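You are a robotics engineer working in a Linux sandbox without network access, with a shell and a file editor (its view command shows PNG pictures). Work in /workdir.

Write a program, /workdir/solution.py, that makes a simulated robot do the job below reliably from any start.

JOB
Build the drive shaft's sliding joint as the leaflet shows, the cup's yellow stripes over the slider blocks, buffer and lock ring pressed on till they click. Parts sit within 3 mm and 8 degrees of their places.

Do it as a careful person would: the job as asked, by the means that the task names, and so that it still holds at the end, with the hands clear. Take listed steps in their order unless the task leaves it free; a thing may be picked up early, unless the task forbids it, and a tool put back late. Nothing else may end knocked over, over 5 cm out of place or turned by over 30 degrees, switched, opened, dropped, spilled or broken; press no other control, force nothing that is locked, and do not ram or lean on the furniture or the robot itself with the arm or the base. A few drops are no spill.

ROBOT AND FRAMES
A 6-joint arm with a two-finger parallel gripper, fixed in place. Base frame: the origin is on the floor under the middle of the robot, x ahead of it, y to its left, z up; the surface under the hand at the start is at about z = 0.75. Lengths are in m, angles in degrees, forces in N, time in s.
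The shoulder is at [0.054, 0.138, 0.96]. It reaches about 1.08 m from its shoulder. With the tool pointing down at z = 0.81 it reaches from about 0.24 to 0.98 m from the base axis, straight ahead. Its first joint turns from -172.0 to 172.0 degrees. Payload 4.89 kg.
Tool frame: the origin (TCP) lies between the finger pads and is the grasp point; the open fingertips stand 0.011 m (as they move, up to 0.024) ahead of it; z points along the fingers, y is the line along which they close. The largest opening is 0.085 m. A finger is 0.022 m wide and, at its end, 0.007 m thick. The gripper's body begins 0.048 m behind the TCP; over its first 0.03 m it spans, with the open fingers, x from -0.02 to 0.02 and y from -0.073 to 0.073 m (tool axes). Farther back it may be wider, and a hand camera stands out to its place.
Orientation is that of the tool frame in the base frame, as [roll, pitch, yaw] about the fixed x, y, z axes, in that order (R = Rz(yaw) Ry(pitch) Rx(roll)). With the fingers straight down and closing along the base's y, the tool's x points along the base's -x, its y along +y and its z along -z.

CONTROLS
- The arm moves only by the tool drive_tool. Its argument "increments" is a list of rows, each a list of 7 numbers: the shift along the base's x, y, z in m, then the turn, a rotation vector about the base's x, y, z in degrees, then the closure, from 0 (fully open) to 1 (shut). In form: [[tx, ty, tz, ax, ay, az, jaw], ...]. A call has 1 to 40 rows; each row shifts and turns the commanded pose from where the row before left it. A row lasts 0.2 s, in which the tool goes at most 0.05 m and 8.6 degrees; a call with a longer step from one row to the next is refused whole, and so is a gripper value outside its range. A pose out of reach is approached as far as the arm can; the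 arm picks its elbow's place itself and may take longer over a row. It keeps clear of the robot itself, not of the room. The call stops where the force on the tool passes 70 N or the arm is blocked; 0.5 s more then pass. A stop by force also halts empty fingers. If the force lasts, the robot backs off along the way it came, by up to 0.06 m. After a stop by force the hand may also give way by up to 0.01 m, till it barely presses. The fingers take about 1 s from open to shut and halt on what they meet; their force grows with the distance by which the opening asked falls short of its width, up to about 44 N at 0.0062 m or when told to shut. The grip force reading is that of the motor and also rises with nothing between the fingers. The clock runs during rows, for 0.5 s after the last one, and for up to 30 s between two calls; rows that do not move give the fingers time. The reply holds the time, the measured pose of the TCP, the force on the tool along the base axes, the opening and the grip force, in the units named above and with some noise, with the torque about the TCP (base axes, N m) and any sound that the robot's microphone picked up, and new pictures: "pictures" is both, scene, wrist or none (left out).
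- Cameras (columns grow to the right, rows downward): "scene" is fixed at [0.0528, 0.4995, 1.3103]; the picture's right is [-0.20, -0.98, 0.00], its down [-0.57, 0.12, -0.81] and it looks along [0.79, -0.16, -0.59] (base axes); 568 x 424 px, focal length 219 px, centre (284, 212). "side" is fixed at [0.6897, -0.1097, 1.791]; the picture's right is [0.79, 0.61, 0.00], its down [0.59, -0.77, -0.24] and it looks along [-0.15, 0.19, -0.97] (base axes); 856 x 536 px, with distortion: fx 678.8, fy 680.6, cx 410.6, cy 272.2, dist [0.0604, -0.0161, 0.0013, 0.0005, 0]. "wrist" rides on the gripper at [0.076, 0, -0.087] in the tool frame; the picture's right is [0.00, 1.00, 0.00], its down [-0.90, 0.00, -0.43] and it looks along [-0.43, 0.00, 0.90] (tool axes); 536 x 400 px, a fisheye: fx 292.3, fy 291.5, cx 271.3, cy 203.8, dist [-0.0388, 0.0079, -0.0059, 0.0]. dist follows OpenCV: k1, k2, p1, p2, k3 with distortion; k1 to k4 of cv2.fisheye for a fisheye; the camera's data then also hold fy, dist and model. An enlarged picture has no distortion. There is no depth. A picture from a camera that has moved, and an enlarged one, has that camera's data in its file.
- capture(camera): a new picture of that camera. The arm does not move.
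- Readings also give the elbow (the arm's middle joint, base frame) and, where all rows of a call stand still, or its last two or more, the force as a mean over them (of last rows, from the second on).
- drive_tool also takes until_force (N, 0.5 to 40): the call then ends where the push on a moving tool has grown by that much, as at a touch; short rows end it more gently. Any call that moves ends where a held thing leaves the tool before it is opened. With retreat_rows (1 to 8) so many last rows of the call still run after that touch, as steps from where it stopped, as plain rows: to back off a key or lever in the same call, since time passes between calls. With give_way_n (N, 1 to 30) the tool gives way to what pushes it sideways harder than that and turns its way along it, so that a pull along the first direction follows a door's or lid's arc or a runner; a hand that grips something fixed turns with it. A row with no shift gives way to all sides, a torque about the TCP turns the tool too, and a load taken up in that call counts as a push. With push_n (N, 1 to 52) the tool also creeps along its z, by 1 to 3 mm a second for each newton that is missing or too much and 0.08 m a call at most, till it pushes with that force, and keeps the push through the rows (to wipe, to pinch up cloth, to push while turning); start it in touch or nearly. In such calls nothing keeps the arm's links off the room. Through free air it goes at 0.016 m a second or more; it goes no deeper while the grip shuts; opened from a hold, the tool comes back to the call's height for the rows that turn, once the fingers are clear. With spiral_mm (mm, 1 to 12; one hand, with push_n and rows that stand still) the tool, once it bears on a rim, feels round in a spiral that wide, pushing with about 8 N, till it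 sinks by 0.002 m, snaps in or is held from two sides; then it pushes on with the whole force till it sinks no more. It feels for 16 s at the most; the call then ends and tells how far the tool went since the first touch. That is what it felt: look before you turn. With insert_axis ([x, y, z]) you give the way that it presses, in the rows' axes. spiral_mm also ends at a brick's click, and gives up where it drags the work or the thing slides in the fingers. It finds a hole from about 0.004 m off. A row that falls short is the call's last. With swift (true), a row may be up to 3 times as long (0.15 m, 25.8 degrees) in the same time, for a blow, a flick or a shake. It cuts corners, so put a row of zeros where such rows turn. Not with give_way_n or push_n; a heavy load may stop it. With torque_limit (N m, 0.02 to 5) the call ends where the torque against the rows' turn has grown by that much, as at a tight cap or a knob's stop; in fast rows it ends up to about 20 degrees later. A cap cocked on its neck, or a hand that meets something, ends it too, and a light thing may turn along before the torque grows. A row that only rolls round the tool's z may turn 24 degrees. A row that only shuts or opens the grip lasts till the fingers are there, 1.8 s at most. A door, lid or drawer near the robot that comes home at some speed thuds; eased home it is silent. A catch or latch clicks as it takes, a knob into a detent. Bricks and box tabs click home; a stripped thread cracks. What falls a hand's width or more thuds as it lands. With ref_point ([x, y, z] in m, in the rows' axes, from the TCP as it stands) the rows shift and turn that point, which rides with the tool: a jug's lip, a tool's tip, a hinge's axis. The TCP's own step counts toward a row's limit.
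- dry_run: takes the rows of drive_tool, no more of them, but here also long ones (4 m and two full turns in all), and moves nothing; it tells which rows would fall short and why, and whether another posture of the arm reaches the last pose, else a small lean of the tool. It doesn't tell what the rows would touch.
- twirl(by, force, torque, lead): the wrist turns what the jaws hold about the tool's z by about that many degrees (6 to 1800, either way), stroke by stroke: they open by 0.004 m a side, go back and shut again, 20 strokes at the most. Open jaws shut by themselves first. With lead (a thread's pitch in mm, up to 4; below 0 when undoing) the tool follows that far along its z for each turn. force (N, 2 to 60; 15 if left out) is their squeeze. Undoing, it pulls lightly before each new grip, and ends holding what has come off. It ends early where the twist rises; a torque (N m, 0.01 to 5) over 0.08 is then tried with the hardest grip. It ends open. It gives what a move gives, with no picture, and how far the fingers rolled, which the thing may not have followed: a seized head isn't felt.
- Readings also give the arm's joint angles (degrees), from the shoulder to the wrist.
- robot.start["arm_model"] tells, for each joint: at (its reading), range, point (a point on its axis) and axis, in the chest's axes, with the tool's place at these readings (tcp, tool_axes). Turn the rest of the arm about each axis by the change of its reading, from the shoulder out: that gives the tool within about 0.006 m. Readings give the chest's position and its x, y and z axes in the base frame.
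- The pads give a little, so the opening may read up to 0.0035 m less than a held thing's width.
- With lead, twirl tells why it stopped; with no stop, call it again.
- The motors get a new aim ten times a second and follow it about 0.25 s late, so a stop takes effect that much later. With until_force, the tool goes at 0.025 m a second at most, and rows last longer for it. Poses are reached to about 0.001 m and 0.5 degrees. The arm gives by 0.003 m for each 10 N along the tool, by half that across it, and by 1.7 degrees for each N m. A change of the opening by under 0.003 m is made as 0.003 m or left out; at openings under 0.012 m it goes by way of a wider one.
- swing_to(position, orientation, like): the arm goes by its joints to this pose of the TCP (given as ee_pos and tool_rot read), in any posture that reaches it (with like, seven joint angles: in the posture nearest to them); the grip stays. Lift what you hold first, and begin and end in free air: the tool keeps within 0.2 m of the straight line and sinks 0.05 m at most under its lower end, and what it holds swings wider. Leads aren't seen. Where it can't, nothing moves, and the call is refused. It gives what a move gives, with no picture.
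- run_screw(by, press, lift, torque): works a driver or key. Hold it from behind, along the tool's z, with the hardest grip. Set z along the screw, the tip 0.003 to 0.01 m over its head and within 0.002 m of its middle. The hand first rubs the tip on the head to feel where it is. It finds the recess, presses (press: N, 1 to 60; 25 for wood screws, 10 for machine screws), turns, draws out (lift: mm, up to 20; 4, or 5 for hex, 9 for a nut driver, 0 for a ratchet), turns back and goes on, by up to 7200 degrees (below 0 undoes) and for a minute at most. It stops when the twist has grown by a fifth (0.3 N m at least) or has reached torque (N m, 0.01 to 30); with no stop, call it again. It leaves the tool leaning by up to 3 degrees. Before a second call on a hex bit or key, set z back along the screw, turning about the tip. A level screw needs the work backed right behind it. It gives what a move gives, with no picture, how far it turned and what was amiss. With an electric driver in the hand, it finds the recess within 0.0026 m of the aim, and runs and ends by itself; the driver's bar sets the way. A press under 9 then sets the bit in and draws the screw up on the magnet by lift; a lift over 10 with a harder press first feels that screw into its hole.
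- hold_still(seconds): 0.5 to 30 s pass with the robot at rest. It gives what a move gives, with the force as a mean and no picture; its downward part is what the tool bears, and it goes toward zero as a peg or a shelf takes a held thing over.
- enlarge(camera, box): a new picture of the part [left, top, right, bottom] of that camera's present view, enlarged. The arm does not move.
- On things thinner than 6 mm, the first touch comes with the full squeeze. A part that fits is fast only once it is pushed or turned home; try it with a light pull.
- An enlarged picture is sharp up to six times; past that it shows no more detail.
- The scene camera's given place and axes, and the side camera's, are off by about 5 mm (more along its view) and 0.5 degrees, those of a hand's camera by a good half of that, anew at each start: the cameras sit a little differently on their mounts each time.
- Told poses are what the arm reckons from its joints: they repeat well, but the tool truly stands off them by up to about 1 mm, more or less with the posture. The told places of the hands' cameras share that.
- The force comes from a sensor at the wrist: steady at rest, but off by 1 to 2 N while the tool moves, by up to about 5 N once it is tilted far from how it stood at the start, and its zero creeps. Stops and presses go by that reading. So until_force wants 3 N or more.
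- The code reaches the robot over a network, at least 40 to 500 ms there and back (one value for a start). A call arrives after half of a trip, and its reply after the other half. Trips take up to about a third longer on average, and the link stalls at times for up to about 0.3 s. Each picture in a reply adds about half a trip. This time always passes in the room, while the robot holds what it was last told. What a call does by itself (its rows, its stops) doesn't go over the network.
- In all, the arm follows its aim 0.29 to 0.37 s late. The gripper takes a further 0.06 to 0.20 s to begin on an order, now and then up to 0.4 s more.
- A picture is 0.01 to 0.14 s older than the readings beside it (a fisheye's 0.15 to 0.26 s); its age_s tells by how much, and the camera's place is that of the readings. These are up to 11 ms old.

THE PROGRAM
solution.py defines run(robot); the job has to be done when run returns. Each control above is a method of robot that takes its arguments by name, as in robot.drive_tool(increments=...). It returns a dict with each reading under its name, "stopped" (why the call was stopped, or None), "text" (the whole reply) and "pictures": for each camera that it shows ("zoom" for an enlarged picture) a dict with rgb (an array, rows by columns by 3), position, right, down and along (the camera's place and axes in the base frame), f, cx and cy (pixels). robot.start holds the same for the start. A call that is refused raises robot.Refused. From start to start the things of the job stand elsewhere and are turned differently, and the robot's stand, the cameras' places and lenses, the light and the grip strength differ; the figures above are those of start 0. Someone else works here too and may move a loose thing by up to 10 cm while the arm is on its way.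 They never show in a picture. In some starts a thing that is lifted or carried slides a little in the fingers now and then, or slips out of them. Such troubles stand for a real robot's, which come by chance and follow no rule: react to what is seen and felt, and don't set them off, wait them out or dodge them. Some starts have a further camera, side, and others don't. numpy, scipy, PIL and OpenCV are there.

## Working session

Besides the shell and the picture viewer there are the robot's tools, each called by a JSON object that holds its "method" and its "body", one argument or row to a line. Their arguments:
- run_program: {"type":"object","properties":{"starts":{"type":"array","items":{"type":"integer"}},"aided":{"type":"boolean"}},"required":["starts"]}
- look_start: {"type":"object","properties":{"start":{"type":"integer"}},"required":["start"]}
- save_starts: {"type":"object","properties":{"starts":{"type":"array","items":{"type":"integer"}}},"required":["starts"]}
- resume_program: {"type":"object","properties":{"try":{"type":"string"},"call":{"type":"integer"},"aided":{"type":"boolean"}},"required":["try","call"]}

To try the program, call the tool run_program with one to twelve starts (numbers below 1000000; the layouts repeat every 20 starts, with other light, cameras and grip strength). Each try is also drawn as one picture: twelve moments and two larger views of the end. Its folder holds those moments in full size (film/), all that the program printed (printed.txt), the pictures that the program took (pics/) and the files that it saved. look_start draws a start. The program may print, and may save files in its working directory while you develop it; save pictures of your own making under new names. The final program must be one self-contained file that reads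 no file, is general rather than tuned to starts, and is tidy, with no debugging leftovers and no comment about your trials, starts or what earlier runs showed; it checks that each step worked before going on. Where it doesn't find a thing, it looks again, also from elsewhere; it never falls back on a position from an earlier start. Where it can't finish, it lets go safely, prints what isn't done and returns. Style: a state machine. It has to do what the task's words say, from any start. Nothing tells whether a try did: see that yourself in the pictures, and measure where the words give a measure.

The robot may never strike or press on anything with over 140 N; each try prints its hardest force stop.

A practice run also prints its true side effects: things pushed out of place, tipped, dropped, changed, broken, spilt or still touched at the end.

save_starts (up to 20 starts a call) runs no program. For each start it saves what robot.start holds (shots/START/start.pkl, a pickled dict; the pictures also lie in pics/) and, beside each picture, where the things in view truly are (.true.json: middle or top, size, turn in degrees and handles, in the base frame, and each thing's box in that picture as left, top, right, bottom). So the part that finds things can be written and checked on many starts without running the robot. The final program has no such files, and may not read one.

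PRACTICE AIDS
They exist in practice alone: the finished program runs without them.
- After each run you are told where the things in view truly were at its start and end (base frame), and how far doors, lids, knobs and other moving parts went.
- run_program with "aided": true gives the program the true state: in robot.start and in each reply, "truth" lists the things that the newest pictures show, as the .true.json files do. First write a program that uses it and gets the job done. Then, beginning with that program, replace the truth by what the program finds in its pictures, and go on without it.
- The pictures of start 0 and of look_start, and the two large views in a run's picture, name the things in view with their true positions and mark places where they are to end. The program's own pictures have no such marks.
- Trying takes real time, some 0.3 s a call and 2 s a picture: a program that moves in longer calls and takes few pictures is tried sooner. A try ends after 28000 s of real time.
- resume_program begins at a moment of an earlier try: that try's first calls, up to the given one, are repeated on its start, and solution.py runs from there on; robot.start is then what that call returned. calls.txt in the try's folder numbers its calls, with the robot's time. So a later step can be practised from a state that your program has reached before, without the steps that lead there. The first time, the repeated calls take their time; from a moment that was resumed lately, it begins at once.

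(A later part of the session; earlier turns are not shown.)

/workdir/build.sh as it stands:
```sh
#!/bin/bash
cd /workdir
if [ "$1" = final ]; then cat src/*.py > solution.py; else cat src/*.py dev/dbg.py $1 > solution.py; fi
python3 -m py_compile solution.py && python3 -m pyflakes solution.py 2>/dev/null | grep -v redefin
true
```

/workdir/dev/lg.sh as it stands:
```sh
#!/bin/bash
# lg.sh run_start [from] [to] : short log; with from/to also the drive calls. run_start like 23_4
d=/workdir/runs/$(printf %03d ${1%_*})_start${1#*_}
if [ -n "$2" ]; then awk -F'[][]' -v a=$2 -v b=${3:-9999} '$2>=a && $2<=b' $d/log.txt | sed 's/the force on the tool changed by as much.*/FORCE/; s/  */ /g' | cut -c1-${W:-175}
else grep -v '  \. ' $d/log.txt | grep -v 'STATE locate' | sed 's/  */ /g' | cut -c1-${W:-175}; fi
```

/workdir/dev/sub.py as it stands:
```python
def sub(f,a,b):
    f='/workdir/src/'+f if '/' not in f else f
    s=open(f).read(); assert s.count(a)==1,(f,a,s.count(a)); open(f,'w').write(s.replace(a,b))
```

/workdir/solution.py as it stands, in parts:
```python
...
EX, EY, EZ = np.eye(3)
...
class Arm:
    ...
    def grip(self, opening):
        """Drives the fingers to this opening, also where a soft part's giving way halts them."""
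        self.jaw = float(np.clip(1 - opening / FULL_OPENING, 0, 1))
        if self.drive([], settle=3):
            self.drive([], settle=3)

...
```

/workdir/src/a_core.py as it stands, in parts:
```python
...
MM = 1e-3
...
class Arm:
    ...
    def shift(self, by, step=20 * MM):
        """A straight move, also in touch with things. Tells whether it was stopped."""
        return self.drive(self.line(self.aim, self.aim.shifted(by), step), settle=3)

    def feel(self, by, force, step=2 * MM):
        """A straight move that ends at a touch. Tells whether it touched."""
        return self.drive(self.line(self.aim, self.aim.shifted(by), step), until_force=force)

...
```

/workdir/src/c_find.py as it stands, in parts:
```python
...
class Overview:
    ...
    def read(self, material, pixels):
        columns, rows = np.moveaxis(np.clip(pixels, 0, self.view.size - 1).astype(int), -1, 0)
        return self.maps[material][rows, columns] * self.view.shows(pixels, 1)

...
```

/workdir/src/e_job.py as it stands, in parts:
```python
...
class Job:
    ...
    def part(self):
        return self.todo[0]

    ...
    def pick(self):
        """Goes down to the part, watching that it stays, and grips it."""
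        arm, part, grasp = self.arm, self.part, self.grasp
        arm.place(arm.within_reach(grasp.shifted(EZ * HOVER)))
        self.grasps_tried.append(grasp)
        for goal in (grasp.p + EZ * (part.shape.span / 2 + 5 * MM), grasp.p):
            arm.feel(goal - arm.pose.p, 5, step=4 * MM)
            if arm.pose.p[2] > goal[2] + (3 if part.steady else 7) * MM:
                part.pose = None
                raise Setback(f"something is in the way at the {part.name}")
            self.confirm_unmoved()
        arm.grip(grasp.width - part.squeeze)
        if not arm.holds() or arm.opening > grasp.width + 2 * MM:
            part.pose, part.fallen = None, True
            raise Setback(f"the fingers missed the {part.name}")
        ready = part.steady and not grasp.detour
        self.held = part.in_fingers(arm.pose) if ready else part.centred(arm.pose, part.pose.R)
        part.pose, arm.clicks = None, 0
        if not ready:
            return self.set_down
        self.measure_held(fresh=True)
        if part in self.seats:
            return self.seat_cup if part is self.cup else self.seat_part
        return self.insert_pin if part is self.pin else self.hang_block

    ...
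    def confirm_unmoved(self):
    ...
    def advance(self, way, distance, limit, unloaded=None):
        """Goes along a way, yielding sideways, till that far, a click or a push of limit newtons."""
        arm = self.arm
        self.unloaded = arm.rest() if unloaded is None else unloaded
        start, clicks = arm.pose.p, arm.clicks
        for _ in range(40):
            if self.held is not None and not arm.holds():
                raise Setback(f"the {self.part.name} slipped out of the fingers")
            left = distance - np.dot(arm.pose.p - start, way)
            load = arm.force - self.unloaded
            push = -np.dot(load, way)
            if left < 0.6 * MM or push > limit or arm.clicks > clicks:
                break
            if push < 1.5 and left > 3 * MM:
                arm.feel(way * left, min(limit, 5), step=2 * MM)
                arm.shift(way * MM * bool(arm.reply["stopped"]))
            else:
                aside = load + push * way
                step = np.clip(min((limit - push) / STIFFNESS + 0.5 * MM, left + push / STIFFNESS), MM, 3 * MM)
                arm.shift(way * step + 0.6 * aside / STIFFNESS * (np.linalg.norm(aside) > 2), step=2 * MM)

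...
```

```bash
cd /workdir && cat > /tmp/e3.py <<'E'
exec(open('/workdir/dev/sub.py').read())
f='e_job.py'
sub(f,'''        start, clicks = arm.pose.p, arm.clicks
        for _ in range(40):
''','''        start, clicks, touch = arm.pose.p, arm.clicks, None
        for _ in range(40):
''')
sub(f,'''            if push < 1.5 and left > 3 * MM:
                arm.feel(way * left, min(limit, 5), step=2 * MM)
                arm.shift(way * MM * bool(arm.reply["stopped"]))
''','''            if push < 1.5 and left > 3 * MM and (touch is None or np.dot(arm.pose.p - touch, way) > 0.7 * MM):
                if arm.feel(way * left, min(limit, 5), step=2 * MM):
                    touch = arm.pose.p
                    arm.shift(way * MM)
''')
E
python3 /tmp/e3.py; W=160 dev/lg.sh 46_105 318 352 | grep -v '\. rest' | cut -c1-170; grep TRUTH runs/046_start105/log.txt | grep -E '^\[(320|352|371|389|422|464|49.|50.)\]' | cut -c1-330
```

```text
[318] fit o090_block_meas q 0.70 p [729.8 -3.8 871. ] moved [-0.5 -0.1 -0.1] rot [ 0.2 46.1 0.4] err [-0.2, 0.2, 1.0] yaw 90 tilt 0
[319] . follow<travel<measure_blocks<_mb2 [ -0.5 -57. 195.2] [-179.9, 25.2, -89.9] F [ 0.9 -0.4 0.1] w84.8 g0 
[320] fit o091_block_meas q 0.85 p [730.8 -36.1 870.9] moved [ 0.5 0.2 -0.2] rot [-0.2 45.8 0.6] err [-0.2, -0.1, 0.9] yaw 90 tilt 0
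[320] NOTE blocks [ -0.5 16.2 120.5] [ 0.5 -16.1 120.4] rolls 1.1 0.8 line 91.9
[320] TRUTH [('boot', [0, 0, 80], -49.0, 0), ('pin', [0, 0, 121], -89.0, 11), ('block', [0, 16, 120], 90.0, 0), ('block', [1, -16, 120], 90.0, 0), ('buffer', [0
[320] STATE approach cup t661 cpu32
[321] . follow<travel<hover<approach [ -91.3 -131. 110.8] [179.9, 0.0, -125.9] F [-0.1 0.5 0.3] w61.9 g0 
[322] fit o092_cup_exam q 0.87 p [ 639.8 -151. 790.5] moved [ 0.3 -0.1 0.1] rot [-0. -0. 0.] err [0.8, -0.0, 0.5] yaw 58 tilt 0
[323] . follow<travel<hover<approach [ -90.5 -131.7 110.6] [179.9, 0.0, -141.2] F [0.2 0.4 0.3] w61.9 g0 
[324] fit o093_cup_exam q 0.85 p [ 639.9 -151.1 790.5] moved [ 0. -0.1 0. ] rot [-0. -0. 0.] err [0.9, -0.1, 0.5] yaw 58 tilt 0
[324] STATE pick cup t669 cpu33
[325] . follow<move<place<pick [ -90.4 -131.7 110.7] [179.9, 0.0, -141.2] F [0.2 0.5 0.5] w61.9 g0 
[326] . shift<place<pick [ -90.7 -130.1 110.6] [-180.0, 0.0, -141.2] F [0.3 0.4 0.4] w61.9 g0 
[327] . shift<place<pick [ -90.7 -131.7 110.7] [179.9, 0.0, -141.2] F [-0. 0.6 0.4] w61.9 g0 
[328] . shift<place<pick [ -91. -130. 110.7] [179.9, 0.0, -141.2] F [-0.1 0.7 0.1] w61.9 g0 
[329] . feel<pick [ -90.7 -131.5 103.4] [179.9, 0.0, -141.2] F [0.5 1. 0.6] w61.9 g0 
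[330] fit o094_cup_conf q 0.86 p [ 639.9 -151. 790.4] moved [ 0. 0.1 -0. ] rot [-0. -0. 0.] err [0.9, -0.0, 0.4] yaw 58 tilt 0
[331] . feel<pick [ -90.2 -132. 50.2] [179.9, 0.0, -141.2] F [0.2 0.6 0.7] w61.9 g0 
[332] fit o095_cup_conf q 0.84 p [ 639.8 -151.1 790.5] moved [-0.1 -0. 0. ] rot [-0. -0. 0.] err [0.8, -0.1, 0.5] yaw 58 tilt 0
[333] . grip<pick [ -90.3 -131.8 50.4] [179.9, 0.0, -141.2] F [-0.5 1.5 0.7] w52.0 g45 
[334] fit o096_cup_meas q 0.84 p [ 640.2 -151.5 790.5] moved [ 0.1 0.1 -0. ] rot [ 0. 0. -0.] err [0.2, -0.5, 0.5] yaw 58 tilt 0
[334] STATE seat_cup cup t683 cpu34
[335] . follow<travel<seat_cup [ -0.1 -1. 207. ] [179.7, 0.1, -108.0] F [-0.1 0.2 -6.1] w52.0 g44 
[336] fit o097_cup_meas q 0.92 p [730.1 -20.7 947.1] moved [ 0. 0.1 -0. ] rot [0. 0. 0.] err [0.1, 0.3, 1.1] yaw 92 tilt 0
[337] . follow<move<place<seat_cup [ -0.1 -1. 198.4] [179.7, 0.1, -108.0] F [-0. 0.7 -6.3] w52.0 g44 
[338] . shift<place<seat_cup [ -0.1 0.2 199.5] [179.7, 0.1, -108.0] F [ 0. 0.7 -6.3] w52.0 g44 
[339] . shift<place<seat_cup [ 0.2 -1.1 199.6] [179.7, 0.1, -108.0] F [ 0.3 0.5 -6.4] w52.0 g44 
[340] . shift<place<seat_cup [ 0.4 0.2 199.9] [179.7, 0.1, -108.0] F [ 0.3 0.6 -6. ] w52.0 g44 
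[342] . feel<advance<lower<seat_cup [ -0.5 -0.3 183.4] [179.7, 0.1, -108.0] F [ 0.4 0.7 -5.7] w52.0 g44 
[343] . shift<advance<lower<seat_cup [ -0.5 -0.3 183.5] [179.7, 0.1, -108.0] F [ 0.2 0.5 -5.9] w52.0 g44 
[344] . follow<move<place<seat_cup [ -0.1 -1.3 180.1] [179.7, 0.1, -108.0] F [ 0.2 0.6 -5.9] w52.0 g44 
[345] . shift<place<seat_cup [ -0.1 0.1 181.1] [179.7, 0.1, -108.0] F [ 0.2 0.6 -6.2] w52.0 g44 
[346] . shift<seat_cup [ 2.2 -0.4 181.1] [179.4, -0.1, -108.0] F [-2.6 0.5 -5. ] w52.0 g44 
[347] . shift<seat_cup [ -1.6 -0.7 181.6] [-179.9, 0.1, -108.0] F [ 2.8 0.2 -5.3] w51.6 g44 
[348] . shift<seat_cup [ -0.1 -0.5 180.9] [179.7, 0.1, -108.0] F [-0.1 0.9 -6.2] w51.6 g43 
[349] . trim<seat_cup [ -0.1 -0.5 181. ] [-179.8, -0.1, -108.0] F [-0.4 0.6 -5.8] w51.6 g43 
[350] . shift<seat_cup [ -0.2 -0.8 177.9] [-179.8, -0.2, -108.0] F [-0.2 0.3 -3.9] w51.6 g44 
[351] . shift<advance<lower<seat_cup [ -0.3 -0.8 177.6] [-179.8, -0.3, -108.0] F [-0.6 0.4 -1. ] w51.6 g44 
[352] . shift<back_off<seat_cup [ -0.2 -0.7 205.8] [-179.8, -0.1, -108.0] F [ 0.2 0.4 -6.3] w51.6 g44 
[352] TROUBLE Setback the cup would not go on
[352] TRUTH [('boot', [0, 0, 80], -49.0, 0), ('pin', [0, 0, 121], -90.0, 11), ('block', [0, 17, 120], 88.0, 0), ('block', [0, -16, 120], 90.0, 43), ('cup', [0, 
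[352] STATE recover cup t719 cpu34
[320] TRUTH [('boot', [0, 0, 80], -49.0, 0), ('pin', [0, 0, 121], -89.0, 11), ('block', [0, 16, 120], 90.0, 0), ('block', [1, -16, 120], 90.0, 0), ('buffer', [0, 0, 139], -144.0, 0)]
[352] TRUTH [('boot', [0, 0, 80], -49.0, 0), ('pin', [0, 0, 121], -90.0, 11), ('block', [0, 17, 120], 88.0, 0), ('block', [0, -16, 120], 90.0, 43), ('cup', [0, 0, 190], 89.0, 1), ('buffer', [0, 0, 139], -144.0, 0)]
[389] TRUTH [('boot', [0, 0, 80], -49.0, 0), ('pin', [0, 0, 121], -92.0, 11), ('block', [1, 16, 120], 90.0, 1), ('block', [-1, -16, 120], 90.0, 0), ('buffer', [0, 0, 139], -144.0, 0)]
[422] TRUTH [('boot', [0, 0, 80], -49.0, 0), ('pin', [0, 0, 121], -92.0, 11), ('block', [0, 16, 120], 87.0, 10), ('block', [-1, -16, 120], 88.0, 0), ('cup', [0, 0, 191], 87.0, 1), ('buffer', [0, 0, 139], -144.0, 0)]
[464] TRUTH [('boot', [0, 0, 80], -49.0, 0), ('pin', [0, 0, 121], -90.0, 11), ('block', [0, 16, 120], 90.0, 0), ('block', [0, -16, 120], 91.0, 0), ('buffer', [0, 0, 139], -144.0, 0)]
[495] TRUTH [('boot', [0, 0, 81], -50.0, 0), ('pin', [0, 0, 121], -90.0, 11), ('block', [0, 16, 120], 90.0, 0), ('block', [0, -16, 120], 91.0, 0), ('cup', [0, -1, 137], -89.0, 0), ('buffer', [0, 0, 139], -144.0, 0)]
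[497] TRUTH [('boot', [0, 0, 81], -50.0, 0), ('pin', [0, 0, 121], -90.0, 11), ('block', [0, 16, 120], 90.0, 0), ('block', [0, -16, 120], 91.0, 0), ('cup', [0, -1, 137], -89.0, 0), ('buffer', [0, 0, 139], -144.0, 0)]
```

```bash
cd /workdir && W=165 dev/lg.sh 46_110 336 400 | grep -v '\. rest' | grep -v ' fit .* q 0\.[0-5]' | cut -c1-170 | head -64
```

```text
[336] . shift<press_home [ -3. 0.5 212. ] [-179.9, 0.4, -171.5] F [-0.9 0.6 -0.1] w22.1 g0 
[336] STATE check bearing t707 cpu25
[337] . follow<travel<find_on_shaft<check [-41.6 0.5 245.5] [180.0, 20.4, 179.5] F [-0.5 0.1 -1. ] w84.8 g0 
[338] fit o074_bearing_find q 0.85 p [579.7 79.5 910.4] moved [ 0.1 -0.1 0. ] rot [-0.1 -0. -0. ] err [-0.3, 0.5, -0.6] yaw 27 tilt 0
[338] TRUTH [('boot', [0, 0, 80], -173.0, 0), ('pin', [0, 0, 121], 92.0, 11), ('block', [0, 16, 120], -90.0, 0), ('block', [0, -16, 120], 90.0, 0), ('cup', [0, 0, 13
[338] STATE locate lock ring t710 cpu26
[338] STATE approach lock ring t710 cpu26
[339] . follow<travel<hover<approach [ 54.6 -279.6 96.9] [-179.8, 0.1, 159.8] F [-0.4 0.1 0.2] w38.4 g0 
[340] fit o076_ring_exam q 0.90 p [ 634.9 -199.8 764.1] moved [0.2 0.3 0.3] rot [ 0. -0. -0.] err [-0.1, 0.2, 0.1] yaw -90 tilt 0
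[340] STATE pick lock ring t715 cpu26
[341] . follow<move<place<pick [ 54.6 -279.6 96.9] [-179.8, 0.1, 159.8] F [-0.4 0.1 0.3] w38.4 g0 
[342] . shift<place<pick [ 55.6 -279.4 96.7] [-179.8, 0.1, 159.8] F [-0.5 0.1 -0.1] w38.4 g0 
[343] . feel<pick [ 55.7 -279.5 56.3] [-179.8, 0.1, 159.8] F [-1.3 0.3 -0.3] w38.4 g0 
[344] fit o077_ring_conf q 0.91 p [ 635. -199.7 764.1] moved [ 0.1 0.1 -0. ] rot [0. 0. 0.] err [-0.0, 0.3, 0.1] yaw -90 tilt 0
[345] . feel<pick [ 55.8 -279.6 37.2] [-179.8, 0.1, 159.8] F [-0.5 0.1 -0.1] w38.4 g0 
[346] fit o078_ring_conf q 0.95 p [ 635. -199.7 764. ] moved [ 0.1 0.1 -0. ] rot [0. 0. 0.] err [0.0, 0.3, 0.0] yaw -90 tilt 0
[347] . grip<pick [ 55.9 -279.4 39.6] [-179.8, 0.5, 159.8] F [-0.8 0.8 4.8] w17.9 g0 
[348] TROUBLE Setback the fingers missed the lock ring
[348] STATE recover lock ring t729 cpu26
[350] . grip<recover [ 55.8 -279.1 39.9] [-179.9, 0.5, 159.8] F [-0.8 0.5 -0.3] w36.0 g0 
[351] . shift<back_off<recover [ 55.1 -278.9 86.8] [-179.9, 0.5, 159.8] F [-0.5 0.2 -0.2] w36.0 g0 
[351] STATE locate lock ring t735 cpu26
[352] . follow<travel<overlook<locate [ 31.6 -278.5 334.2] [-179.9, 0.4, 179.7] F [-0.6 0.4 -0.4] w85.1 g0 
[354] . follow<travel<search<locate [ 12.2 -265.5 234.1] [-179.8, 0.4, 160.6] F [-1.2 0.1 -0.2] w85.1 g0 
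[355] fit o080_ring_exam q 0.68 p [ 636.8 -206. 755.2] moved [ 3.3 -4.9 0.6] rot [ 4.5 -3.7 124.4] err [2.8, -2.0, -8.8] yaw -96 tilt 0
[355] fit o081_ring_exam q 0.63 p [ 635.3 -205.3 758.4] moved [ 2.9 -4.4 0.3] rot [ 4. -4.3 150.6] err [1.3, -1.3, -5.6] yaw -96 tilt 0
[355] fit o082_ring_exam q 0.61 p [ 636.3 -205.7 755.7] moved [ 2.2 -4.5 0. ] rot [-0. 0. 0.] err [2.3, -1.7, -8.3] yaw -96 tilt 0
[355] fit o083_ring_exam q 0.85 p [ 635.2 -205. 759.9] moved [ 1.6 -3.8 1.3] rot [ 7.7 -5.3 132.3] err [1.2, -1.0, -4.1] yaw -96 tilt 0
[355] fit o084_ring_exam q 0.63 p [ 634. -204.5 761.9] moved [ 1.6 -3.7 -0.2] rot [ 1.3 -1.3 144.7] err [0.0, -0.5, -2.1] yaw -96 tilt 0
[355] fit o085_ring_exam q 0.76 p [ 635.1 -205. 760. ] moved [ 1. -3.8 0.2] rot [-0. -0. -0.] err [1.1, -1.0, -4.0] yaw -96 tilt 0
[355] fit o086_ring_exam q 0.84 p [ 634.1 -204.5 762.7] moved [ 0.5 -3.4 0.1] rot [ 9.6 -4.7 131.8] err [0.1, -0.5, -1.3] yaw -96 tilt 0
[355] fit o088_ring_exam q 0.81 p [ 633.7 -204.4 763.7] moved [-0.4 -3.2 -0. ] rot [ 0. -0. 0.] err [-0.3, -0.4, -0.3] yaw -96 tilt 0
[355] fit o089_ring_exam q 0.81 p [ 632.8 -204.1 765.8] moved [-0.9 -2.9 -0.9] rot [ 5.3 -7.8 72. ] err [-1.2, -0.1, 1.8] yaw -96 tilt 0
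[355] STATE approach lock ring t743 cpu28
[356] . follow<travel<hover<approach [ 51. -283. 93.6] [-179.7, 32.3, 159.8] F [-1.7 0.4 -1.5] w38.4 g0 
[357] fit o100_ring_exam q 0.92 p [ 633.8 -203.9 763.6] moved [-1.4 1. -0.2] rot [0. 0. 0.] err [-0.2, 0.1, -0.4] yaw -96 tilt 0
[357] fit o101_ring_exam q 0.68 p [ 633.2 -203.6 764.5] moved [-1.4 1.5 -2.1] rot [ -12.2 -1.7 -159.5] err [-0.8, 0.4, 0.5] yaw -96 tilt 0
[357] STATE pick lock ring t750 cpu31
[358] . follow<move<place<pick [ 50. -281.9 98.1] [-179.7, 32.3, 159.8] F [-1.8 0.3 -1.6] w38.4 g0 
[359] . feel<pick [ 49.9 -281.8 57.1] [-179.7, 32.3, 159.8] F [-1.5 0.3 -1.5] w38.4 g0 
[360] . feel<pick [ 50.2 -282.8 38. ] [-179.7, 32.3, 159.8] F [-1.4 1.1 -1. ] w38.4 g0 
[361] . grip<pick [ 50.1 -282.8 38. ] [-179.7, 32.3, 159.8] F [-1.8 1. -0.9] w28.0 g38 
[361] STATE set_down lock ring t762 cpu31
[362] . follow<travel<set_down [ 32.9 -346.2 37.4] [-179.9, 32.3, 149.8] F [-1.6 1. -1.4] w28.0 g38 
[364] . feel<advance<set_down [ 33.2 -346.2 26. ] [-179.9, 32.4, 149.8] F [-1.7 0. -1.7] w28.0 g38 !! stopped in row 9: FORCE
[365] . shift<advance<set_down [ 33.1 -346.2 26. ] [-179.9, 32.4, 149.8] F [-1.6 0.4 0.7] w28.0 g38 
[366] . shift<advance<set_down [ 33.1 -346.2 25.9] [-179.7, 32.6, 149.9] F [-1.8 1. 5.4] w28.0 g38 
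[367] . shift<unload<let_go<set_down [ 32.9 -345.9 26. ] [-179.9, 32.4, 149.8] F [-1.4 -0.1 1.2] w28.0 g38 
[368] . grip<let_go<set_down [ 32.9 -346.1 24.9] [-179.9, 32.4, 149.8] F [-1.4 0.2 -0.9] w36.5 g0 
[369] . shift<back_off<let_go<set_down [ 32.8 -345.9 75.1] [-179.9, 32.4, 149.8] F [-1.4 0.8 -2.6] w36.5 g0 
[369] STATE locate lock ring t779 cpu31
[370] . follow<travel<overlook<locate [ 12.9 -348.1 333.7] [179.9, 0.5, 179.5] F [-1.2 0.7 -1.1] w85.1 g0 
[372] . follow<travel<search<locate [ -6.6 -329. 232.8] [-180.0, 0.2, 154.0] F [-0.9 0.7 -0.5] w85.1 g0 
[373] fit o103_ring_exam q 0.90 p [ 615.6 -269. 751.8] moved [ 2.5 -0.3 0. ] rot [-0. -0. -0.] err [-0.4, -0.0, -0.2] yaw -106 tilt 0
[373] fit o104_ring_exam q 0.90 p [ 614.9 -268.8 753.6] moved [ 2.2 -0.1 -1.1] rot [ 6.3 -7.6 79.9] err [-1.1, 0.2, 1.6] yaw -106 tilt 0
[373] STATE approach lock ring t787 cpu32
[374] . follow<travel<hover<approach [ 36.2 -349.2 84.8] [-179.9, 0.3, 149.7] F [-1.1 -0.4 -0.4] w37.6 g0 
[375] fit o106_ring_exam q 0.85 p [ 616. -268.4 751.8] moved [0.4 0.7 0.1] rot [ 0. -0. -0.] err [0.0, 0.6, -0.2] yaw -106 tilt 0
[375] fit o107_ring_exam q 0.91 p [ 615.7 -268.2 752.5] moved [ 0.5 0.8 -2.2] rot [ 7.8 -8.2 87.8] err [-0.3, 0.8, 0.5] yaw -106 tilt 0
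[375] STATE pick lock ring t792 cpu33
[376] . follow<move<place<pick [ 36.1 -348.2 84.6] [-179.9, 0.3, 149.7] F [-1.6 -0.2 -0.5] w37.6 g0 
[377] . feel<pick [ 36.4 -348.5 44.5] [-179.9, 0.3, 149.7] F [-0.8 0.3 0.7] w37.6 g0 
[378] TROUBLE Setback the lock ring has moved
[378] STATE recover lock ring t799 cpu33
```

```bash
cd /workdir && W=165 dev/lg.sh 46_110 378 405 | grep -v '\. rest' | cut -c1-170 | head -24; for f in runs/03[3-7]_*/log.txt runs/046*/log.txt; do awk '/STATE pick lock ring/{p=1} p&&/feel<pick/{l=$0} p&&/grip<pick/{print l; print $0; exit}' $f | sed 's/.*pick \[//; s/\].*w/ w/' | awk '{printf "%s %s  ", $3,$4}'; echo; done | sort -n | awk 'NF' | tr '\n' '|'
```

```text
[378] fit o109_ring_conf q 0.00 p [ 618.4 -269.5 751.9] moved [ 2.3 -1.2 0. ] rot [-0. -0. -0.] err [-58.6, -19.5, -0.1] yaw -95 tilt 0
[378] TROUBLE Setback the lock ring has moved
[378] STATE recover lock ring t799 cpu33
[380] . grip<recover [ 36.5 -348.5 44.6] [-179.9, 0.3, 149.7] F [-0.8 0.6 0.7] w45.6 g0 
[381] . shift<back_off<recover [ 36.7 -348.5 94. ] [-179.9, 0.3, 149.7] F [-1.4 0.6 -0.7] w45.6 g0 
[381] STATE locate lock ring t804 cpu33
[382] . follow<travel<overlook<locate [ 12.6 -348.2 334.2] [-179.8, 0.5, 179.6] F [-1.6 0.8 -0.8] w85.1 g0 
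[384] . follow<travel<search<locate [ 53.5 -314.1 233.7] [-179.6, 0.3, 157.4] F [-0.2 0.6 -0.4] w85.1 g0 
[385] fit o110_ring_exam q 0.88 p [ 677.2 -249.9 751.7] moved [ 2.4 0.6 -0. ] rot [ 0. -0. 0.] err [0.2, 0.1, -0.3] yaw -95 tilt 0
[385] fit o111_ring_exam q 0.91 p [ 676.4 -249.6 753.9] moved [ 1.9 0.8 -0.7] rot [ 4.5 -8.4 64.1] err [-0.6, 0.4, 1.9] yaw -95 tilt 0
[385] fit o112_ring_exam q 0.53 p [ 675.4 -249.5 757.4] moved [ 2.2 0.4 -0.7] rot [ -2. -3.1 127.6] err [-1.6, 0.5, 5.4] yaw -95 tilt 0
[385] STATE approach lock ring t812 cpu34
[386] . follow<travel<hover<approach [ 96.9 -329.9 85.1] [-179.9, 0.4, 159.9] F [-0.7 0.4 -0.8] w38.1 g0 
[387] fit o113_ring_exam q 0.90 p [ 677.3 -249.5 751.9] moved [0.1 0.4 0.1] rot [ 0. 0. -0.] err [0.3, 0.5, -0.1] yaw -95 tilt 0
[387] fit o114_ring_exam q 0.86 p [ 676.8 -249.3 752.9] moved [-0.1 0.6 -1.7] rot [ 5.3 -9.9 47.6] err [-0.2, 0.7, 0.9] yaw -95 tilt 0
[387] fit o115_ring_exam q 0.46 p [ 673.2 -248.2 757.8] moved [-2.3 1.4 -0.2] rot [ 2.2 -1.3 152.6] err [-3.8, 1.8, 5.8] yaw -95 tilt 0
[387] STATE pick lock ring t818 cpu35
[388] . follow<move<place<pick [ 96.9 -329.9 85.1] [-179.9, 0.4, 159.9] F [-0.9 0.3 -0.7] w38.1 g0 
[389] . shift<place<pick [ 97.8 -328.8 83.7] [-179.9, 0.4, 159.9] F [-0.8 0.7 -0.2] w38.1 g0 
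[390] . shift<place<pick [ 97.9 -328.7 84.7] [-179.9, 0.4, 159.9] F [-0.8 0.9 -0.5] w38.1 g0 
[391] . shift<place<pick [ 98.1 -329.3 84.8] [-179.9, 0.4, 159.9] F [-0.8 1. -0.3] w38.1 g0 
[392] . feel<pick [ 98.5 -329.5 43.4] [-179.9, 0.4, 159.9] F [-1.1 0.5 -0.2] w38.1 g0 
[393] fit o116_ring_conf q 0.91 p [ 677.5 -249.3 751.9] moved [0.2 0.2 0.1] rot [0. 0. 0.] err [0.5, 0.7, -0.1] yaw -95 tilt 0
[394] . feel<pick [ 97.6 -329.2 24.2] [-179.9, 0.4, 159.9] F [-1.8 1. -0.4] w38.1 g0 
35.4 w37.6  35.5 w27.6  |35.4 w38.4  35.4 w27.6  |35.6 w38.1  35.6 w27.5  |35.8 w37.6  35.9 w27.9  |35.9 w37.5  35.8 w27.6  |35.9 w37.6  36.1 w27.5  |35.9 w38.0  36.1 w27.6  |35.9 w38.1  36.1 w27.9  |35.9 w38.3  36.1 w28.1  |35.9 w38.4  36. w27.9  |36. w38.2  36.2 w27.7  |36.1 w37.7  36.3 w27.6  |36.1 w37.7  36.5 w28.1  |36.1 w38.0  36.4 w27.9  |36.1 w38.4  36.3 w27.9  |36.1 w38.4  36.4 w28.1  |36.3 w38.3  36.3 w27.7  |36.3 w38.4  36.3 w27.9  |36.3 w38.4  36.4 w27.5  |36.4 w37.9  36.5 w27.6  |36.4 w38.4  36.3 w27.5  |36.4 w38.4  36.5 w27.9  |36.4 w38.4  36.5 w28.0  |36.4 w38.4  36.6 w28.1  |36.5 w37.6  36.7 w27.9  |36.5 w37.8  36.7 w27.5  |36.5 w38.1  36.5 w27.5  |36.5 w38.1  36.6 w28.0  |36.5 w38.1  36.7 w27.9  |36.5 w38.4  36.6 w27.6  |36.5 w38.4  36.6 w27.6  |36.5 w38.5  36.8 w27.5  |36.6 w38.0  36.7 w28.1  |36.6 w38.0  36.7 w28.1  |36.6 w38.5  36.9 w28.0  |36.7 w37.5  36.7 w27.6  |36.7 w37.8  37. w28.2  |36.7 w38.2  36.2 w28.1  |36.7 w38.2  36.7 w27.7  |36.8 w37.9  37. w28.0  |36.8 w38.3  36.7 w28.1  |36.8 w38.4  36.9 w28.2  |36.8 w38.4  37.3 w28.1  |36.9 w37.8  37.1 w27.5  |37. w38.4  37. w27.5  |37.2 w38.4  39.6 w17.9  |
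```

```bash
cd /workdir && cat > /tmp/e4.py <<'E'
exec(open('/workdir/dev/sub.py').read())
f='e_job.py'
sub(f,'''            self.confirm_unmoved()
        arm.grip(grasp.width - part.squeeze)
''','''            self.confirm_unmoved()
        if not arm.reply["stopped"] and arm.pose.p[2] > grasp.p[2] + 0.6 * MM:
            arm.shift(-EZ * MM)
        arm.grip(grasp.width - part.squeeze)
''')
for f in ('b_vision.py','c_find.py','d_parts.py','e_job.py'):
    p='/workdir/src/'+f; s=open(p).read()
    open(p,'w').write('\n\n'+s.strip('\n')+'\n')
E
python3 /tmp/e4.py; ./build.sh final; awk 'length>120{print FILENAME": "FNR": "length}' solution.py; python3 -m pyflakes solution.py; python3 -m pycodestyle --max-line-length=120 solution.py 2>&1 | head; python3 - <<'E'
import re,collections
s=open('/workdir/solution.py').read()
c=collections.Counter(re.findall(r'[A-Za-z_]\w*',s))
names=set(re.findall(r'def (\w+)',s))|set(re.findall(r'self\.(\w+)',s))|set(re.findall(r'^([A-Z_]+)\b',s,re.M))
print([n for n in names if c[n]<2])
E
grep -n '#' solution.py | grep -v -- '----' ; wc -l solution.py
```

```text
python3.13: No module named pycodestyle
['FINGER_THICKNESS', '__matmul__']
21:# The hand, in the tool frame.
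1094:# How far a guess may be off in a fit: three shifts and three turns.
1917 solution.py
python3.13: No module named pyflakes
```

```bash
cd /workdir && sed -i '/^FINGER_THICKNESS/d' src/a_core.py && ./build.sh final && cat > dev/lint.py <<'E'
import ast,builtins,symtable,sys
src=open('/workdir/solution.py').read(); tree=ast.parse(src)
top=symtable.symtable(src,'s','exec'); G={s.get_name() for s in top.get_symbols() if s.is_assigned() or s.is_imported() or s.is_namespace()}
def walk(t):
    for s in t.get_symbols():
        if s.is_global() and s.is_referenced() and s.get_name() not in G and not hasattr(builtins,s.get_name()): print('undefined',s.get_name(),t.get_name())
    for c in t.get_children(): walk(c)
walk(top)
used={n.id for n in ast.walk(tree) if isinstance(n,ast.Name) and isinstance(n.ctx,ast.Load)}
print('unused globals',G-used)
for f in ast.walk(tree):
    if isinstance(f,ast.FunctionDef):
        st={n.id for n in ast.walk(f) if isinstance(n,ast.Name) and isinstance(n.ctx,ast.Store)}|{a.arg for a in f.args.args}
        ld={n.id for n in ast.walk(f) if isinstance(n,ast.Name) and isinstance(n.ctx,ast.Load)}
        if st-ld-{'_','self'}: print('unused in',f.name,st-ld-{'_','self'})
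sa={n.attr for n in ast.walk(tree) if isinstance(n,ast.Attribute) and isinstance(n.ctx,ast.Store)}
la={n.attr for n in ast.walk(tree) if isinstance(n,ast.Attribute) and isinstance(n.ctx,ast.Load)}
print('unread attrs',sa-la)
print('long',[i+1 for i,l in enumerate(src.split('\n')) if len(l)>120])
E
python3 dev/lint.py; rm -rf keep/src_v2g; cp -r src keep/src_v2g; cp solution.py keep/final_v2g.py
```

```text
unused globals {'run'}
unused in edges {'eye'}
unused in seen {'view'}
unread attrs set()
long []
```

{"method": "run_program", "body": {
  "starts": [111,112,113,114,115,116,117,118,119,120,121,122],
  "aided": false
}}

```text
start 111: the program ran to its end; ended at 970 s after 483 calls; force stops 0; side effects: none; picture: runs/047_start111/film.png
truly, at the start (base frame, m): rubber boot middle [0.745, 0.288, 0.775], turned 128.0 degrees; cross pin middle [0.531, 0.255, 0.765], turned -90.0 degrees; slider block middle [0.629, 0.075, 0.758], turned 59.0 degrees; slider block middle [0.484, 0.119, 0.758], turned 74.0 degrees; striped drive cup middle [0.446, -0.167, 0.79], turned 112.0 degrees; boot band middle [0.482, 0.037, 0.754], turned 90.0 degrees; stub bearing middle [0.728, -0.097, 0.756], turned 87.0 degrees; end buffer middle [0.7, -0.017, 0.756], turned -135.0 degrees; lock ring middle [0.635, -0.3, 0.764], turned -90.0 degrees
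truly, at the end (base frame, m): rubber boot middle [0.58, -0.019, 0.83], turned -171.0 degrees; cross pin middle [0.58, -0.02, 0.871], turned 89.0 degrees; slider block middle [0.58, -0.004, 0.87], turned 91.0 degrees; slider block middle [0.58, -0.036, 0.87], turned 90.0 degrees; striped drive cup middle [0.58, -0.02, 0.887], turned 89.0 degrees; boot band middle [0.58, -0.02, 0.851], turned -30.0 degrees; stub bearing middle [0.581, -0.02, 0.911], turned 97.0 degrees; end buffer middle [0.58, -0.02, 0.889], turned -98.0 degrees; lock ring middle [0.58, -0.02, 0.919], turned -60.0 degrees; drive shaft leaflet middle [0.869, -0.02, 0.883], turned -90.0 degrees
The sliding joint is assembled.

start 112: the program ran to its end; ended at 810 s after 382 calls; force stops 0; side effects: none; picture: runs/047_start112/film.png
truly, at the start (base frame, m): rubber boot middle [0.546, 0.06, 0.775], turned 97.0 degrees; cross pin middle [0.68, 0.307, 0.765], turned -89.0 degrees; slider block middle [0.853, 0.292, 0.758], turned 75.0 degrees; slider block middle [0.816, 0.141, 0.758], turned -83.0 degrees; striped drive cup middle [0.737, 0.173, 0.79], turned -103.0 degrees; boot band middle [0.639, -0.028, 0.754], turned -85.0 degrees; stub bearing middle [0.859, 0.06, 0.756], turned -154.0 degrees; end buffer middle [0.861, 0.172, 0.756], turned 81.0 degrees; lock ring middle [0.785, -0.25, 0.764], turned -90.0 degrees
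truly, at the end (base frame, m): rubber boot middle [0.73, 0.03, 0.83], turned 86.0 degrees; cross pin middle [0.73, 0.03, 0.871], turned 92.0 degrees; slider block middle [0.73, 0.014, 0.87], turned 90.0 degrees; slider block middle [0.729, 0.046, 0.87], turned 90.0 degrees; striped drive cup middle [0.729, 0.03, 0.887], turned -89.0 degrees; boot band middle [0.729, 0.03, 0.851], turned 45.0 degrees; stub bearing middle [0.73, 0.03, 0.911], turned -134.0 degrees; end buffer middle [0.73, 0.03, 0.889], turned 76.0 degrees; lock ring middle [0.729, 0.03, 0.919], turned -70.0 degrees; drive shaft leaflet middle [1.019, 0.03, 0.883], turned -90.0 degrees
The sliding joint is assembled.

start 113: the program ran to its end; ended at 882 s after 426 calls; force stops 0; side effects: none; picture: runs/047_start113/film.png
truly, at the start (base frame, m): rubber boot middle [0.603, -0.055, 0.775], turned -48.0 degrees; cross pin middle [0.631, 0.305, 0.765], turned -90.0 degrees; slider block middle [0.643, 0.152, 0.758], turned -7.0 degrees; slider block middle [0.681, 0.196, 0.758], turned -104.0 degrees; striped drive cup middle [0.616, -0.174, 0.79], turned -32.0 degrees; boot band middle [0.692, -0.092, 0.754], turned -91.0 degrees; stub bearing middle [0.788, -0.182, 0.756], turned 68.0 degrees; end buffer middle [0.778, -0.072, 0.756], turned -160.0 degrees; lock ring middle [0.735, -0.25, 0.764], turned -90.0 degrees
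truly, at the end (base frame, m): rubber boot middle [0.68, 0.03, 0.83], turned -38.0 degrees; cross pin middle [0.68, 0.03, 0.871], turned 92.0 degrees; slider block middle [0.681, 0.014, 0.87], turned 90.0 degrees; slider block middle [0.679, 0.046, 0.87], turned 90.0 degrees; striped drive cup middle [0.68, 0.03, 0.887], turned -87.0 degrees; boot band middle [0.68, 0.031, 0.851], turned -51.0 degrees; stub bearing middle [0.68, 0.03, 0.911], turned 79.0 degrees; end buffer middle [0.68, 0.03, 0.889], turned -151.0 degrees; lock ring middle [0.68, 0.03, 0.919], turned -70.0 degrees; drive shaft leaflet middle [0.962, 0.017, 0.883], turned -89.0 degrees
The sliding joint is assembled.

start 114: the program ran to its end; ended at 780 s after 406 calls; force stops 0; side effects: none; picture: runs/047_start114/film.png
truly, at the start (base frame, m): rubber boot middle [0.664, 0.43, 0.775], turned -163.0 degrees; cross pin middle [0.581, 0.455, 0.765], turned -90.0 degrees; slider block middle [0.574, 0.318, 0.758], turned -170.0 degrees; slider block middle [0.534, 0.168, 0.758], turned -122.0 degrees; striped drive cup middle [0.692, 0.015, 0.79], turned 56.0 degrees; boot band middle [0.736, 0.191, 0.754], turned 67.0 degrees; stub bearing middle [0.475, 0.186, 0.756], turned -19.0 degrees; end buffer middle [0.73, -0.062, 0.756], turned -21.0 degrees; lock ring middle [0.685, -0.1, 0.764], turned -90.0 degrees
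truly, at the end (base frame, m): rubber boot middle [0.63, 0.18, 0.83], turned 158.0 degrees; cross pin middle [0.63, 0.18, 0.871], turned 92.0 degrees; slider block middle [0.629, 0.196, 0.87], turned 91.0 degrees; slider block middle [0.631, 0.164, 0.87], turned -90.0 degrees; striped drive cup middle [0.63, 0.18, 0.887], turned 92.0 degrees; boot band middle [0.63, 0.18, 0.851], turned 157.0 degrees; stub bearing middle [0.63, 0.18, 0.911], turned -39.0 degrees; end buffer middle [0.63, 0.18, 0.889], turned 1.0 degrees; lock ring middle [0.63, 0.18, 0.919], turned -80.0 degrees; drive shaft leaflet middle [0.893, 0.086, 0.883], turned -89.0 degrees
The sliding joint is assembled.

start 115: the program ran to its end; ended at 896 s after 419 calls; force stops 0; side effects: none; picture: runs/047_start115/film.png
truly, at the start (base frame, m): rubber boot middle [0.67, 0.008, 0.775], turned 60.0 degrees; cross pin middle [0.531, 0.255, 0.765], turned -90.0 degrees; slider block middle [0.717, 0.104, 0.758], turned 40.0 degrees; slider block middle [0.592, 0.298, 0.758], turned -52.0 degrees; striped drive cup middle [0.514, -0.411, 0.79], turned -78.0 degrees; boot band middle [0.542, 0.17, 0.754], turned -94.0 degrees; stub bearing middle [0.723, -0.357, 0.756], turned 136.0 degrees; end buffer middle [0.611, 0.084, 0.756], turned -41.0 degrees; lock ring middle [0.635, -0.3, 0.764], turned -90.0 degrees
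truly, at the end (base frame, m): rubber boot middle [0.58, -0.02, 0.83], turned 51.0 degrees; cross pin middle [0.58, -0.02, 0.871], turned 92.0 degrees; slider block middle [0.579, -0.004, 0.87], turned 90.0 degrees; slider block middle [0.581, -0.036, 0.87], turned 90.0 degrees; striped drive cup middle [0.58, -0.02, 0.887], turned -87.0 degrees; boot band middle [0.579, -0.02, 0.851], turned -115.0 degrees; stub bearing middle [0.58, -0.02, 0.911], turned 165.0 degrees; end buffer middle [0.58, -0.02, 0.889], turned -54.0 degrees; lock ring middle [0.58, -0.02, 0.919], turned -60.0 degrees; drive shaft leaflet middle [0.852, 0.042, 0.883], turned -92.0 degrees
The sliding joint is assembled.

start 116: the program ran to its end; ended at 939 s after 439 calls; force stops 0; side effects: none; picture: runs/047_start116/film.png
truly, at the start (base frame, m): rubber boot middle [0.461, 0.196, 0.775], turned 130.0 degrees; cross pin middle [0.581, 0.405, 0.765], turned -90.0 degrees; slider block middle [0.732, 0.117, 0.758], turned 20.0 degrees; slider block middle [0.611, 0.266, 0.758], turned -132.0 degrees; striped drive cup middle [0.751, 0.063, 0.79], turned 98.0 degrees; boot band middle [0.422, 0.468, 0.754], turned -157.0 degrees; stub bearing middle [0.519, -0.145, 0.756], turned 149.0 degrees; end buffer middle [0.747, 0.235, 0.756], turned 59.0 degrees; lock ring middle [0.685, -0.15, 0.764], turned -90.0 degrees; drive shaft leaflet middle [0.914, 0.113, 0.883], turned -91.0 degrees
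truly, at the end (base frame, m): rubber boot middle [0.63, 0.131, 0.83], turned 100.0 degrees; cross pin middle [0.63, 0.13, 0.871], turned 92.0 degrees; slider block middle [0.631, 0.114, 0.87], turned -90.0 degrees; slider block middle [0.629, 0.146, 0.87], turned 90.0 degrees; striped drive cup middle [0.63, 0.13, 0.887], turned 92.0 degrees; boot band middle [0.63, 0.131, 0.851], turned 153.0 degrees; stub bearing middle [0.63, 0.13, 0.911], turned 169.0 degrees; end buffer middle [0.63, 0.13, 0.889], turned 35.0 degrees; lock ring middle [0.63, 0.13, 0.919], turned -80.0 degrees; drive shaft leaflet middle [0.914, 0.113, 0.883], turned -91.0 degrees
The sliding joint is assembled.

start 117: the program ran to its end; ended at 957 s after 435 calls; force stops 0; side effects: none; picture: runs/047_start117/film.png
truly, at the start (base frame, m): rubber boot middle [0.543, 0.279, 0.775], turned -4.0 degrees; cross pin middle [0.629, 0.456, 0.765], turned -90.0 degrees; slider block middle [0.742, 0.289, 0.758], turned 165.0 degrees; slider block middle [0.773, 0.275, 0.758], turned 29.0 degrees; striped drive cup middle [0.737, 0.04, 0.79], turned -102.0 degrees; boot band middle [0.897, 0.501, 0.754], turned -67.0 degrees; stub bearing middle [0.63, -0.09, 0.756], turned -31.0 degrees; end buffer middle [0.782, -0.039, 0.756], turned -136.0 degrees; lock ring middle [0.735, -0.1, 0.764], turned -90.0 degrees
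truly, at the end (base frame, m): rubber boot middle [0.68, 0.18, 0.83], turned -37.0 degrees; cross pin middle [0.68, 0.18, 0.871], turned 92.0 degrees; slider block middle [0.681, 0.164, 0.87], turned -90.0 degrees; slider block middle [0.68, 0.196, 0.87], turned 90.0 degrees; striped drive cup middle [0.68, 0.18, 0.887], turned -88.0 degrees; boot band middle [0.68, 0.18, 0.851], turned 136.0 degrees; stub bearing middle [0.681, 0.18, 0.911], turned -22.0 degrees; end buffer middle [0.68, 0.18, 0.889], turned -116.0 degrees; lock ring middle [0.68, 0.18, 0.919], turned -82.0 degrees; drive shaft leaflet middle [0.963, 0.115, 0.883], turned -91.0 degrees
The sliding joint is assembled.

start 118: the program ran to its end; ended at 902 s after 425 calls; force stops 0; side effects: none; picture: runs/047_start118/film.png
truly, at the start (base frame, m): rubber boot middle [0.708, -0.011, 0.775], turned -17.0 degrees; cross pin middle [0.581, 0.405, 0.765], turned -90.0 degrees; slider block middle [0.687, 0.266, 0.758], turned -42.0 degrees; slider block middle [0.735, 0.262, 0.758], turned -20.0 degrees; striped drive cup middle [0.529, 0.123, 0.79], turned -83.0 degrees; boot band middle [0.571, 0.272, 0.754], turned -36.0 degrees; stub bearing middle [0.884, -0.157, 0.756], turned 1.0 degrees; end buffer middle [0.767, 0.201, 0.756], turned -148.0 degrees; lock ring middle [0.685, -0.15, 0.764], turned -90.0 degrees
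truly, at the end (base frame, m): rubber boot middle [0.63, 0.129, 0.83], turned -16.0 degrees; cross pin middle [0.63, 0.13, 0.871], turned 92.0 degrees; slider block middle [0.629, 0.146, 0.87], turned -89.0 degrees; slider block middle [0.631, 0.114, 0.87], turned 90.0 degrees; striped drive cup middle [0.63, 0.129, 0.887], turned -88.0 degrees; boot band middle [0.63, 0.129, 0.851], turned -66.0 degrees; stub bearing middle [0.63, 0.129, 0.911], turned -49.0 degrees; end buffer middle [0.63, 0.13, 0.889], turned -146.0 degrees; lock ring middle [0.63, 0.129, 0.919], turned -80.0 degrees; drive shaft leaflet middle [0.919, 0.13, 0.883], turned -90.0 degrees
The sliding joint is assembled.

start 119: the program ran to its end; ended at 826 s after 402 calls; force stops 0; side effects: none; picture: runs/047_start119/film.png
truly, at the start (base frame, m): rubber boot middle [0.436, 0.109, 0.775], turned 99.0 degrees; cross pin middle [0.581, 0.355, 0.765], turned -90.0 degrees; slider block middle [0.703, 0.16, 0.758], turned 33.0 degrees; slider block middle [0.526, 0.342, 0.758], turned 47.0 degrees; striped drive cup middle [0.736, 0.025, 0.79], turned -153.0 degrees; boot band middle [0.551, 0.255, 0.754], turned -42.0 degrees; stub bearing middle [0.712, -0.058, 0.756], turned -88.0 degrees; end buffer middle [0.527, -0.02, 0.756], turned 55.0 degrees; lock ring middle [0.685, -0.2, 0.764], turned -90.0 degrees
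truly, at the end (base frame, m): rubber boot middle [0.63, 0.08, 0.83], turned 80.0 degrees; cross pin middle [0.63, 0.08, 0.871], turned 92.0 degrees; slider block middle [0.629, 0.096, 0.87], turned 90.0 degrees; slider block middle [0.63, 0.064, 0.87], turned 90.0 degrees; striped drive cup middle [0.63, 0.08, 0.887], turned -89.0 degrees; boot band middle [0.63, 0.08, 0.851], turned -72.0 degrees; stub bearing middle [0.63, 0.079, 0.911], turned -78.0 degrees; end buffer middle [0.63, 0.08, 0.889], turned 55.0 degrees; lock ring middle [0.63, 0.08, 0.919], turned -70.0 degrees; drive shaft leaflet middle [0.905, 0.173, 0.883], turned -91.0 degrees
The sliding joint is assembled.

start 120: the program ran to its end; ended at 832 s after 409 calls; force stops 0; side effects: none; picture: runs/047_start120/film.png
truly, at the start (base frame, m): rubber boot middle [0.375, 0.139, 0.775], turned 18.0 degrees; cross pin middle [0.529, 0.357, 0.765], turned -89.0 degrees; slider block middle [0.638, 0.255, 0.758], turned 17.0 degrees; slider block middle [0.74, 0.084, 0.758], turned -154.0 degrees; striped drive cup middle [0.591, -0.082, 0.79], turned 2.0 degrees; boot band middle [0.644, 0.4, 0.754], turned -159.0 degrees; stub bearing middle [0.461, 0.02, 0.756], turned 88.0 degrees; end buffer middle [0.7, 0.197, 0.756], turned -51.0 degrees; lock ring middle [0.635, -0.2, 0.764], turned -90.0 degrees
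truly, at the end (base frame, m): rubber boot middle [0.58, 0.08, 0.83], turned -3.0 degrees; cross pin middle [0.58, 0.08, 0.871], turned 92.0 degrees; slider block middle [0.579, 0.096, 0.87], turned -90.0 degrees; slider block middle [0.581, 0.064, 0.87], turned -90.0 degrees; striped drive cup middle [0.58, 0.081, 0.887], turned 92.0 degrees; boot band middle [0.58, 0.081, 0.851], turned 171.0 degrees; stub bearing middle [0.58, 0.081, 0.911], turned 89.0 degrees; end buffer middle [0.58, 0.08, 0.889], turned -72.0 degrees; lock ring middle [0.58, 0.081, 0.919], turned -70.0 degrees; drive shaft leaflet middle [0.869, 0.08, 0.883], turned -90.0 degrees
The sliding joint is assembled.

start 121: the program ran to its end; ended at 821 s after 416 calls; force stops 0; side effects: none; picture: runs/047_start121/film.png
truly, at the start (base frame, m): rubber boot middle [0.784, 0.519, 0.775], turned -80.0 degrees; cross pin middle [0.531, 0.455, 0.765], turned -90.0 degrees; slider block middle [0.527, 0.314, 0.758], turned -121.0 degrees; slider block middle [0.411, 0.442, 0.758], turned 44.0 degrees; striped drive cup middle [0.439, 0.187, 0.79], turned 29.0 degrees; boot band middle [0.697, 0.394, 0.754], turned -112.0 degrees; stub bearing middle [0.374, 0.042, 0.756], turned -79.0 degrees; end buffer middle [0.401, 0.305, 0.756], turned -132.0 degrees; lock ring middle [0.635, -0.1, 0.764], turned -90.0 degrees
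truly, at the end (base frame, m): rubber boot middle [0.58, 0.18, 0.83], turned -119.0 degrees; cross pin middle [0.58, 0.18, 0.871], turned 91.0 degrees; slider block middle [0.58, 0.196, 0.87], turned 90.0 degrees; slider block middle [0.58, 0.164, 0.87], turned 90.0 degrees; striped drive cup middle [0.58, 0.18, 0.887], turned -90.0 degrees; boot band middle [0.581, 0.18, 0.851], turned 168.0 degrees; stub bearing middle [0.581, 0.18, 0.911], turned -89.0 degrees; end buffer middle [0.58, 0.18, 0.889], turned -170.0 degrees; lock ring middle [0.58, 0.18, 0.919], turned -80.0 degrees; drive shaft leaflet middle [0.869, 0.18, 0.883], turned -90.0 degrees
The sliding joint is assembled.

start 122: the program ran to its end; ended at 891 s after 464 calls; force stops 0; side effects: none; picture: runs/047_start122/film.png
truly, at the start (base frame, m): rubber boot middle [0.776, -0.15, 0.775], turned 131.0 degrees; cross pin middle [0.662, -0.23, 0.765], turned -135.0 degrees; slider block middle [0.556, -0.393, 0.758], turned -109.0 degrees; slider block middle [0.533, -0.362, 0.758], turned -170.0 degrees; striped drive cup middle [0.684, -0.407, 0.79], turned -89.0 degrees; boot band middle [0.792, -0.274, 0.754], turned 172.0 degrees; stub bearing middle [0.566, -0.526, 0.756], turned 145.0 degrees; end buffer middle [0.452, -0.556, 0.756], turned 22.0 degrees; lock ring middle [0.343, -0.697, 0.764], turned -135.0 degrees
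truly, at the end (base frame, m): rubber boot middle [0.502, -0.459, 0.83], turned -174.0 degrees; cross pin middle [0.502, -0.46, 0.871], turned 47.0 degrees; slider block middle [0.491, -0.471, 0.87], turned 46.0 degrees; slider block middle [0.513, -0.448, 0.87], turned -133.0 degrees; striped drive cup middle [0.502, -0.459, 0.887], turned -132.0 degrees; boot band middle [0.502, -0.46, 0.851], turned 107.0 degrees; stub bearing middle [0.502, -0.459, 0.911], turned 99.0 degrees; end buffer middle [0.502, -0.46, 0.889], turned 37.0 degrees; lock ring middle [0.502, -0.459, 0.919], turned -110.0 degrees; drive shaft leaflet middle [0.622, -0.705, 0.883], turned -135.0 degrees
The sliding joint is assembled.
```

```bash
cd /workdir; ls runs/047_start111 runs/047_start111/film; ls runs/047_start111/pics | wc -l; head -5 runs/047_start111/calls.txt; awk '{$1="";$2="";$3="";print}' runs/047_start111/calls.txt | sort | uniq -c | sort -rn | head; cat runs/047_start111/printed.txt; grep -il 'snap\|thud' -r runs/047_start111 --include='*.txt' --include='*.json' | head
```

```text
runs/047_start111:
calls.txt
film
film.png
pics
printed.txt
solution.py

runs/047_start111/film:
00_0s.png
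01_30s.png
02_60s.png
03_110s.png
04_170s.png
05_240s.png
06_306s.png
07_425s.png
08_588s.png
09_770s.png
10_858s.png
11_970s.png
238
1 0.1 s capture
2 2.9 s drive_tool
3 5.9 s drive_tool
4 6.1 s capture
5 6.8 s enlarge
    349    drive_tool
    103    enlarge
     18    hold_still
     13    capture
The sliding joint is assembled.
```

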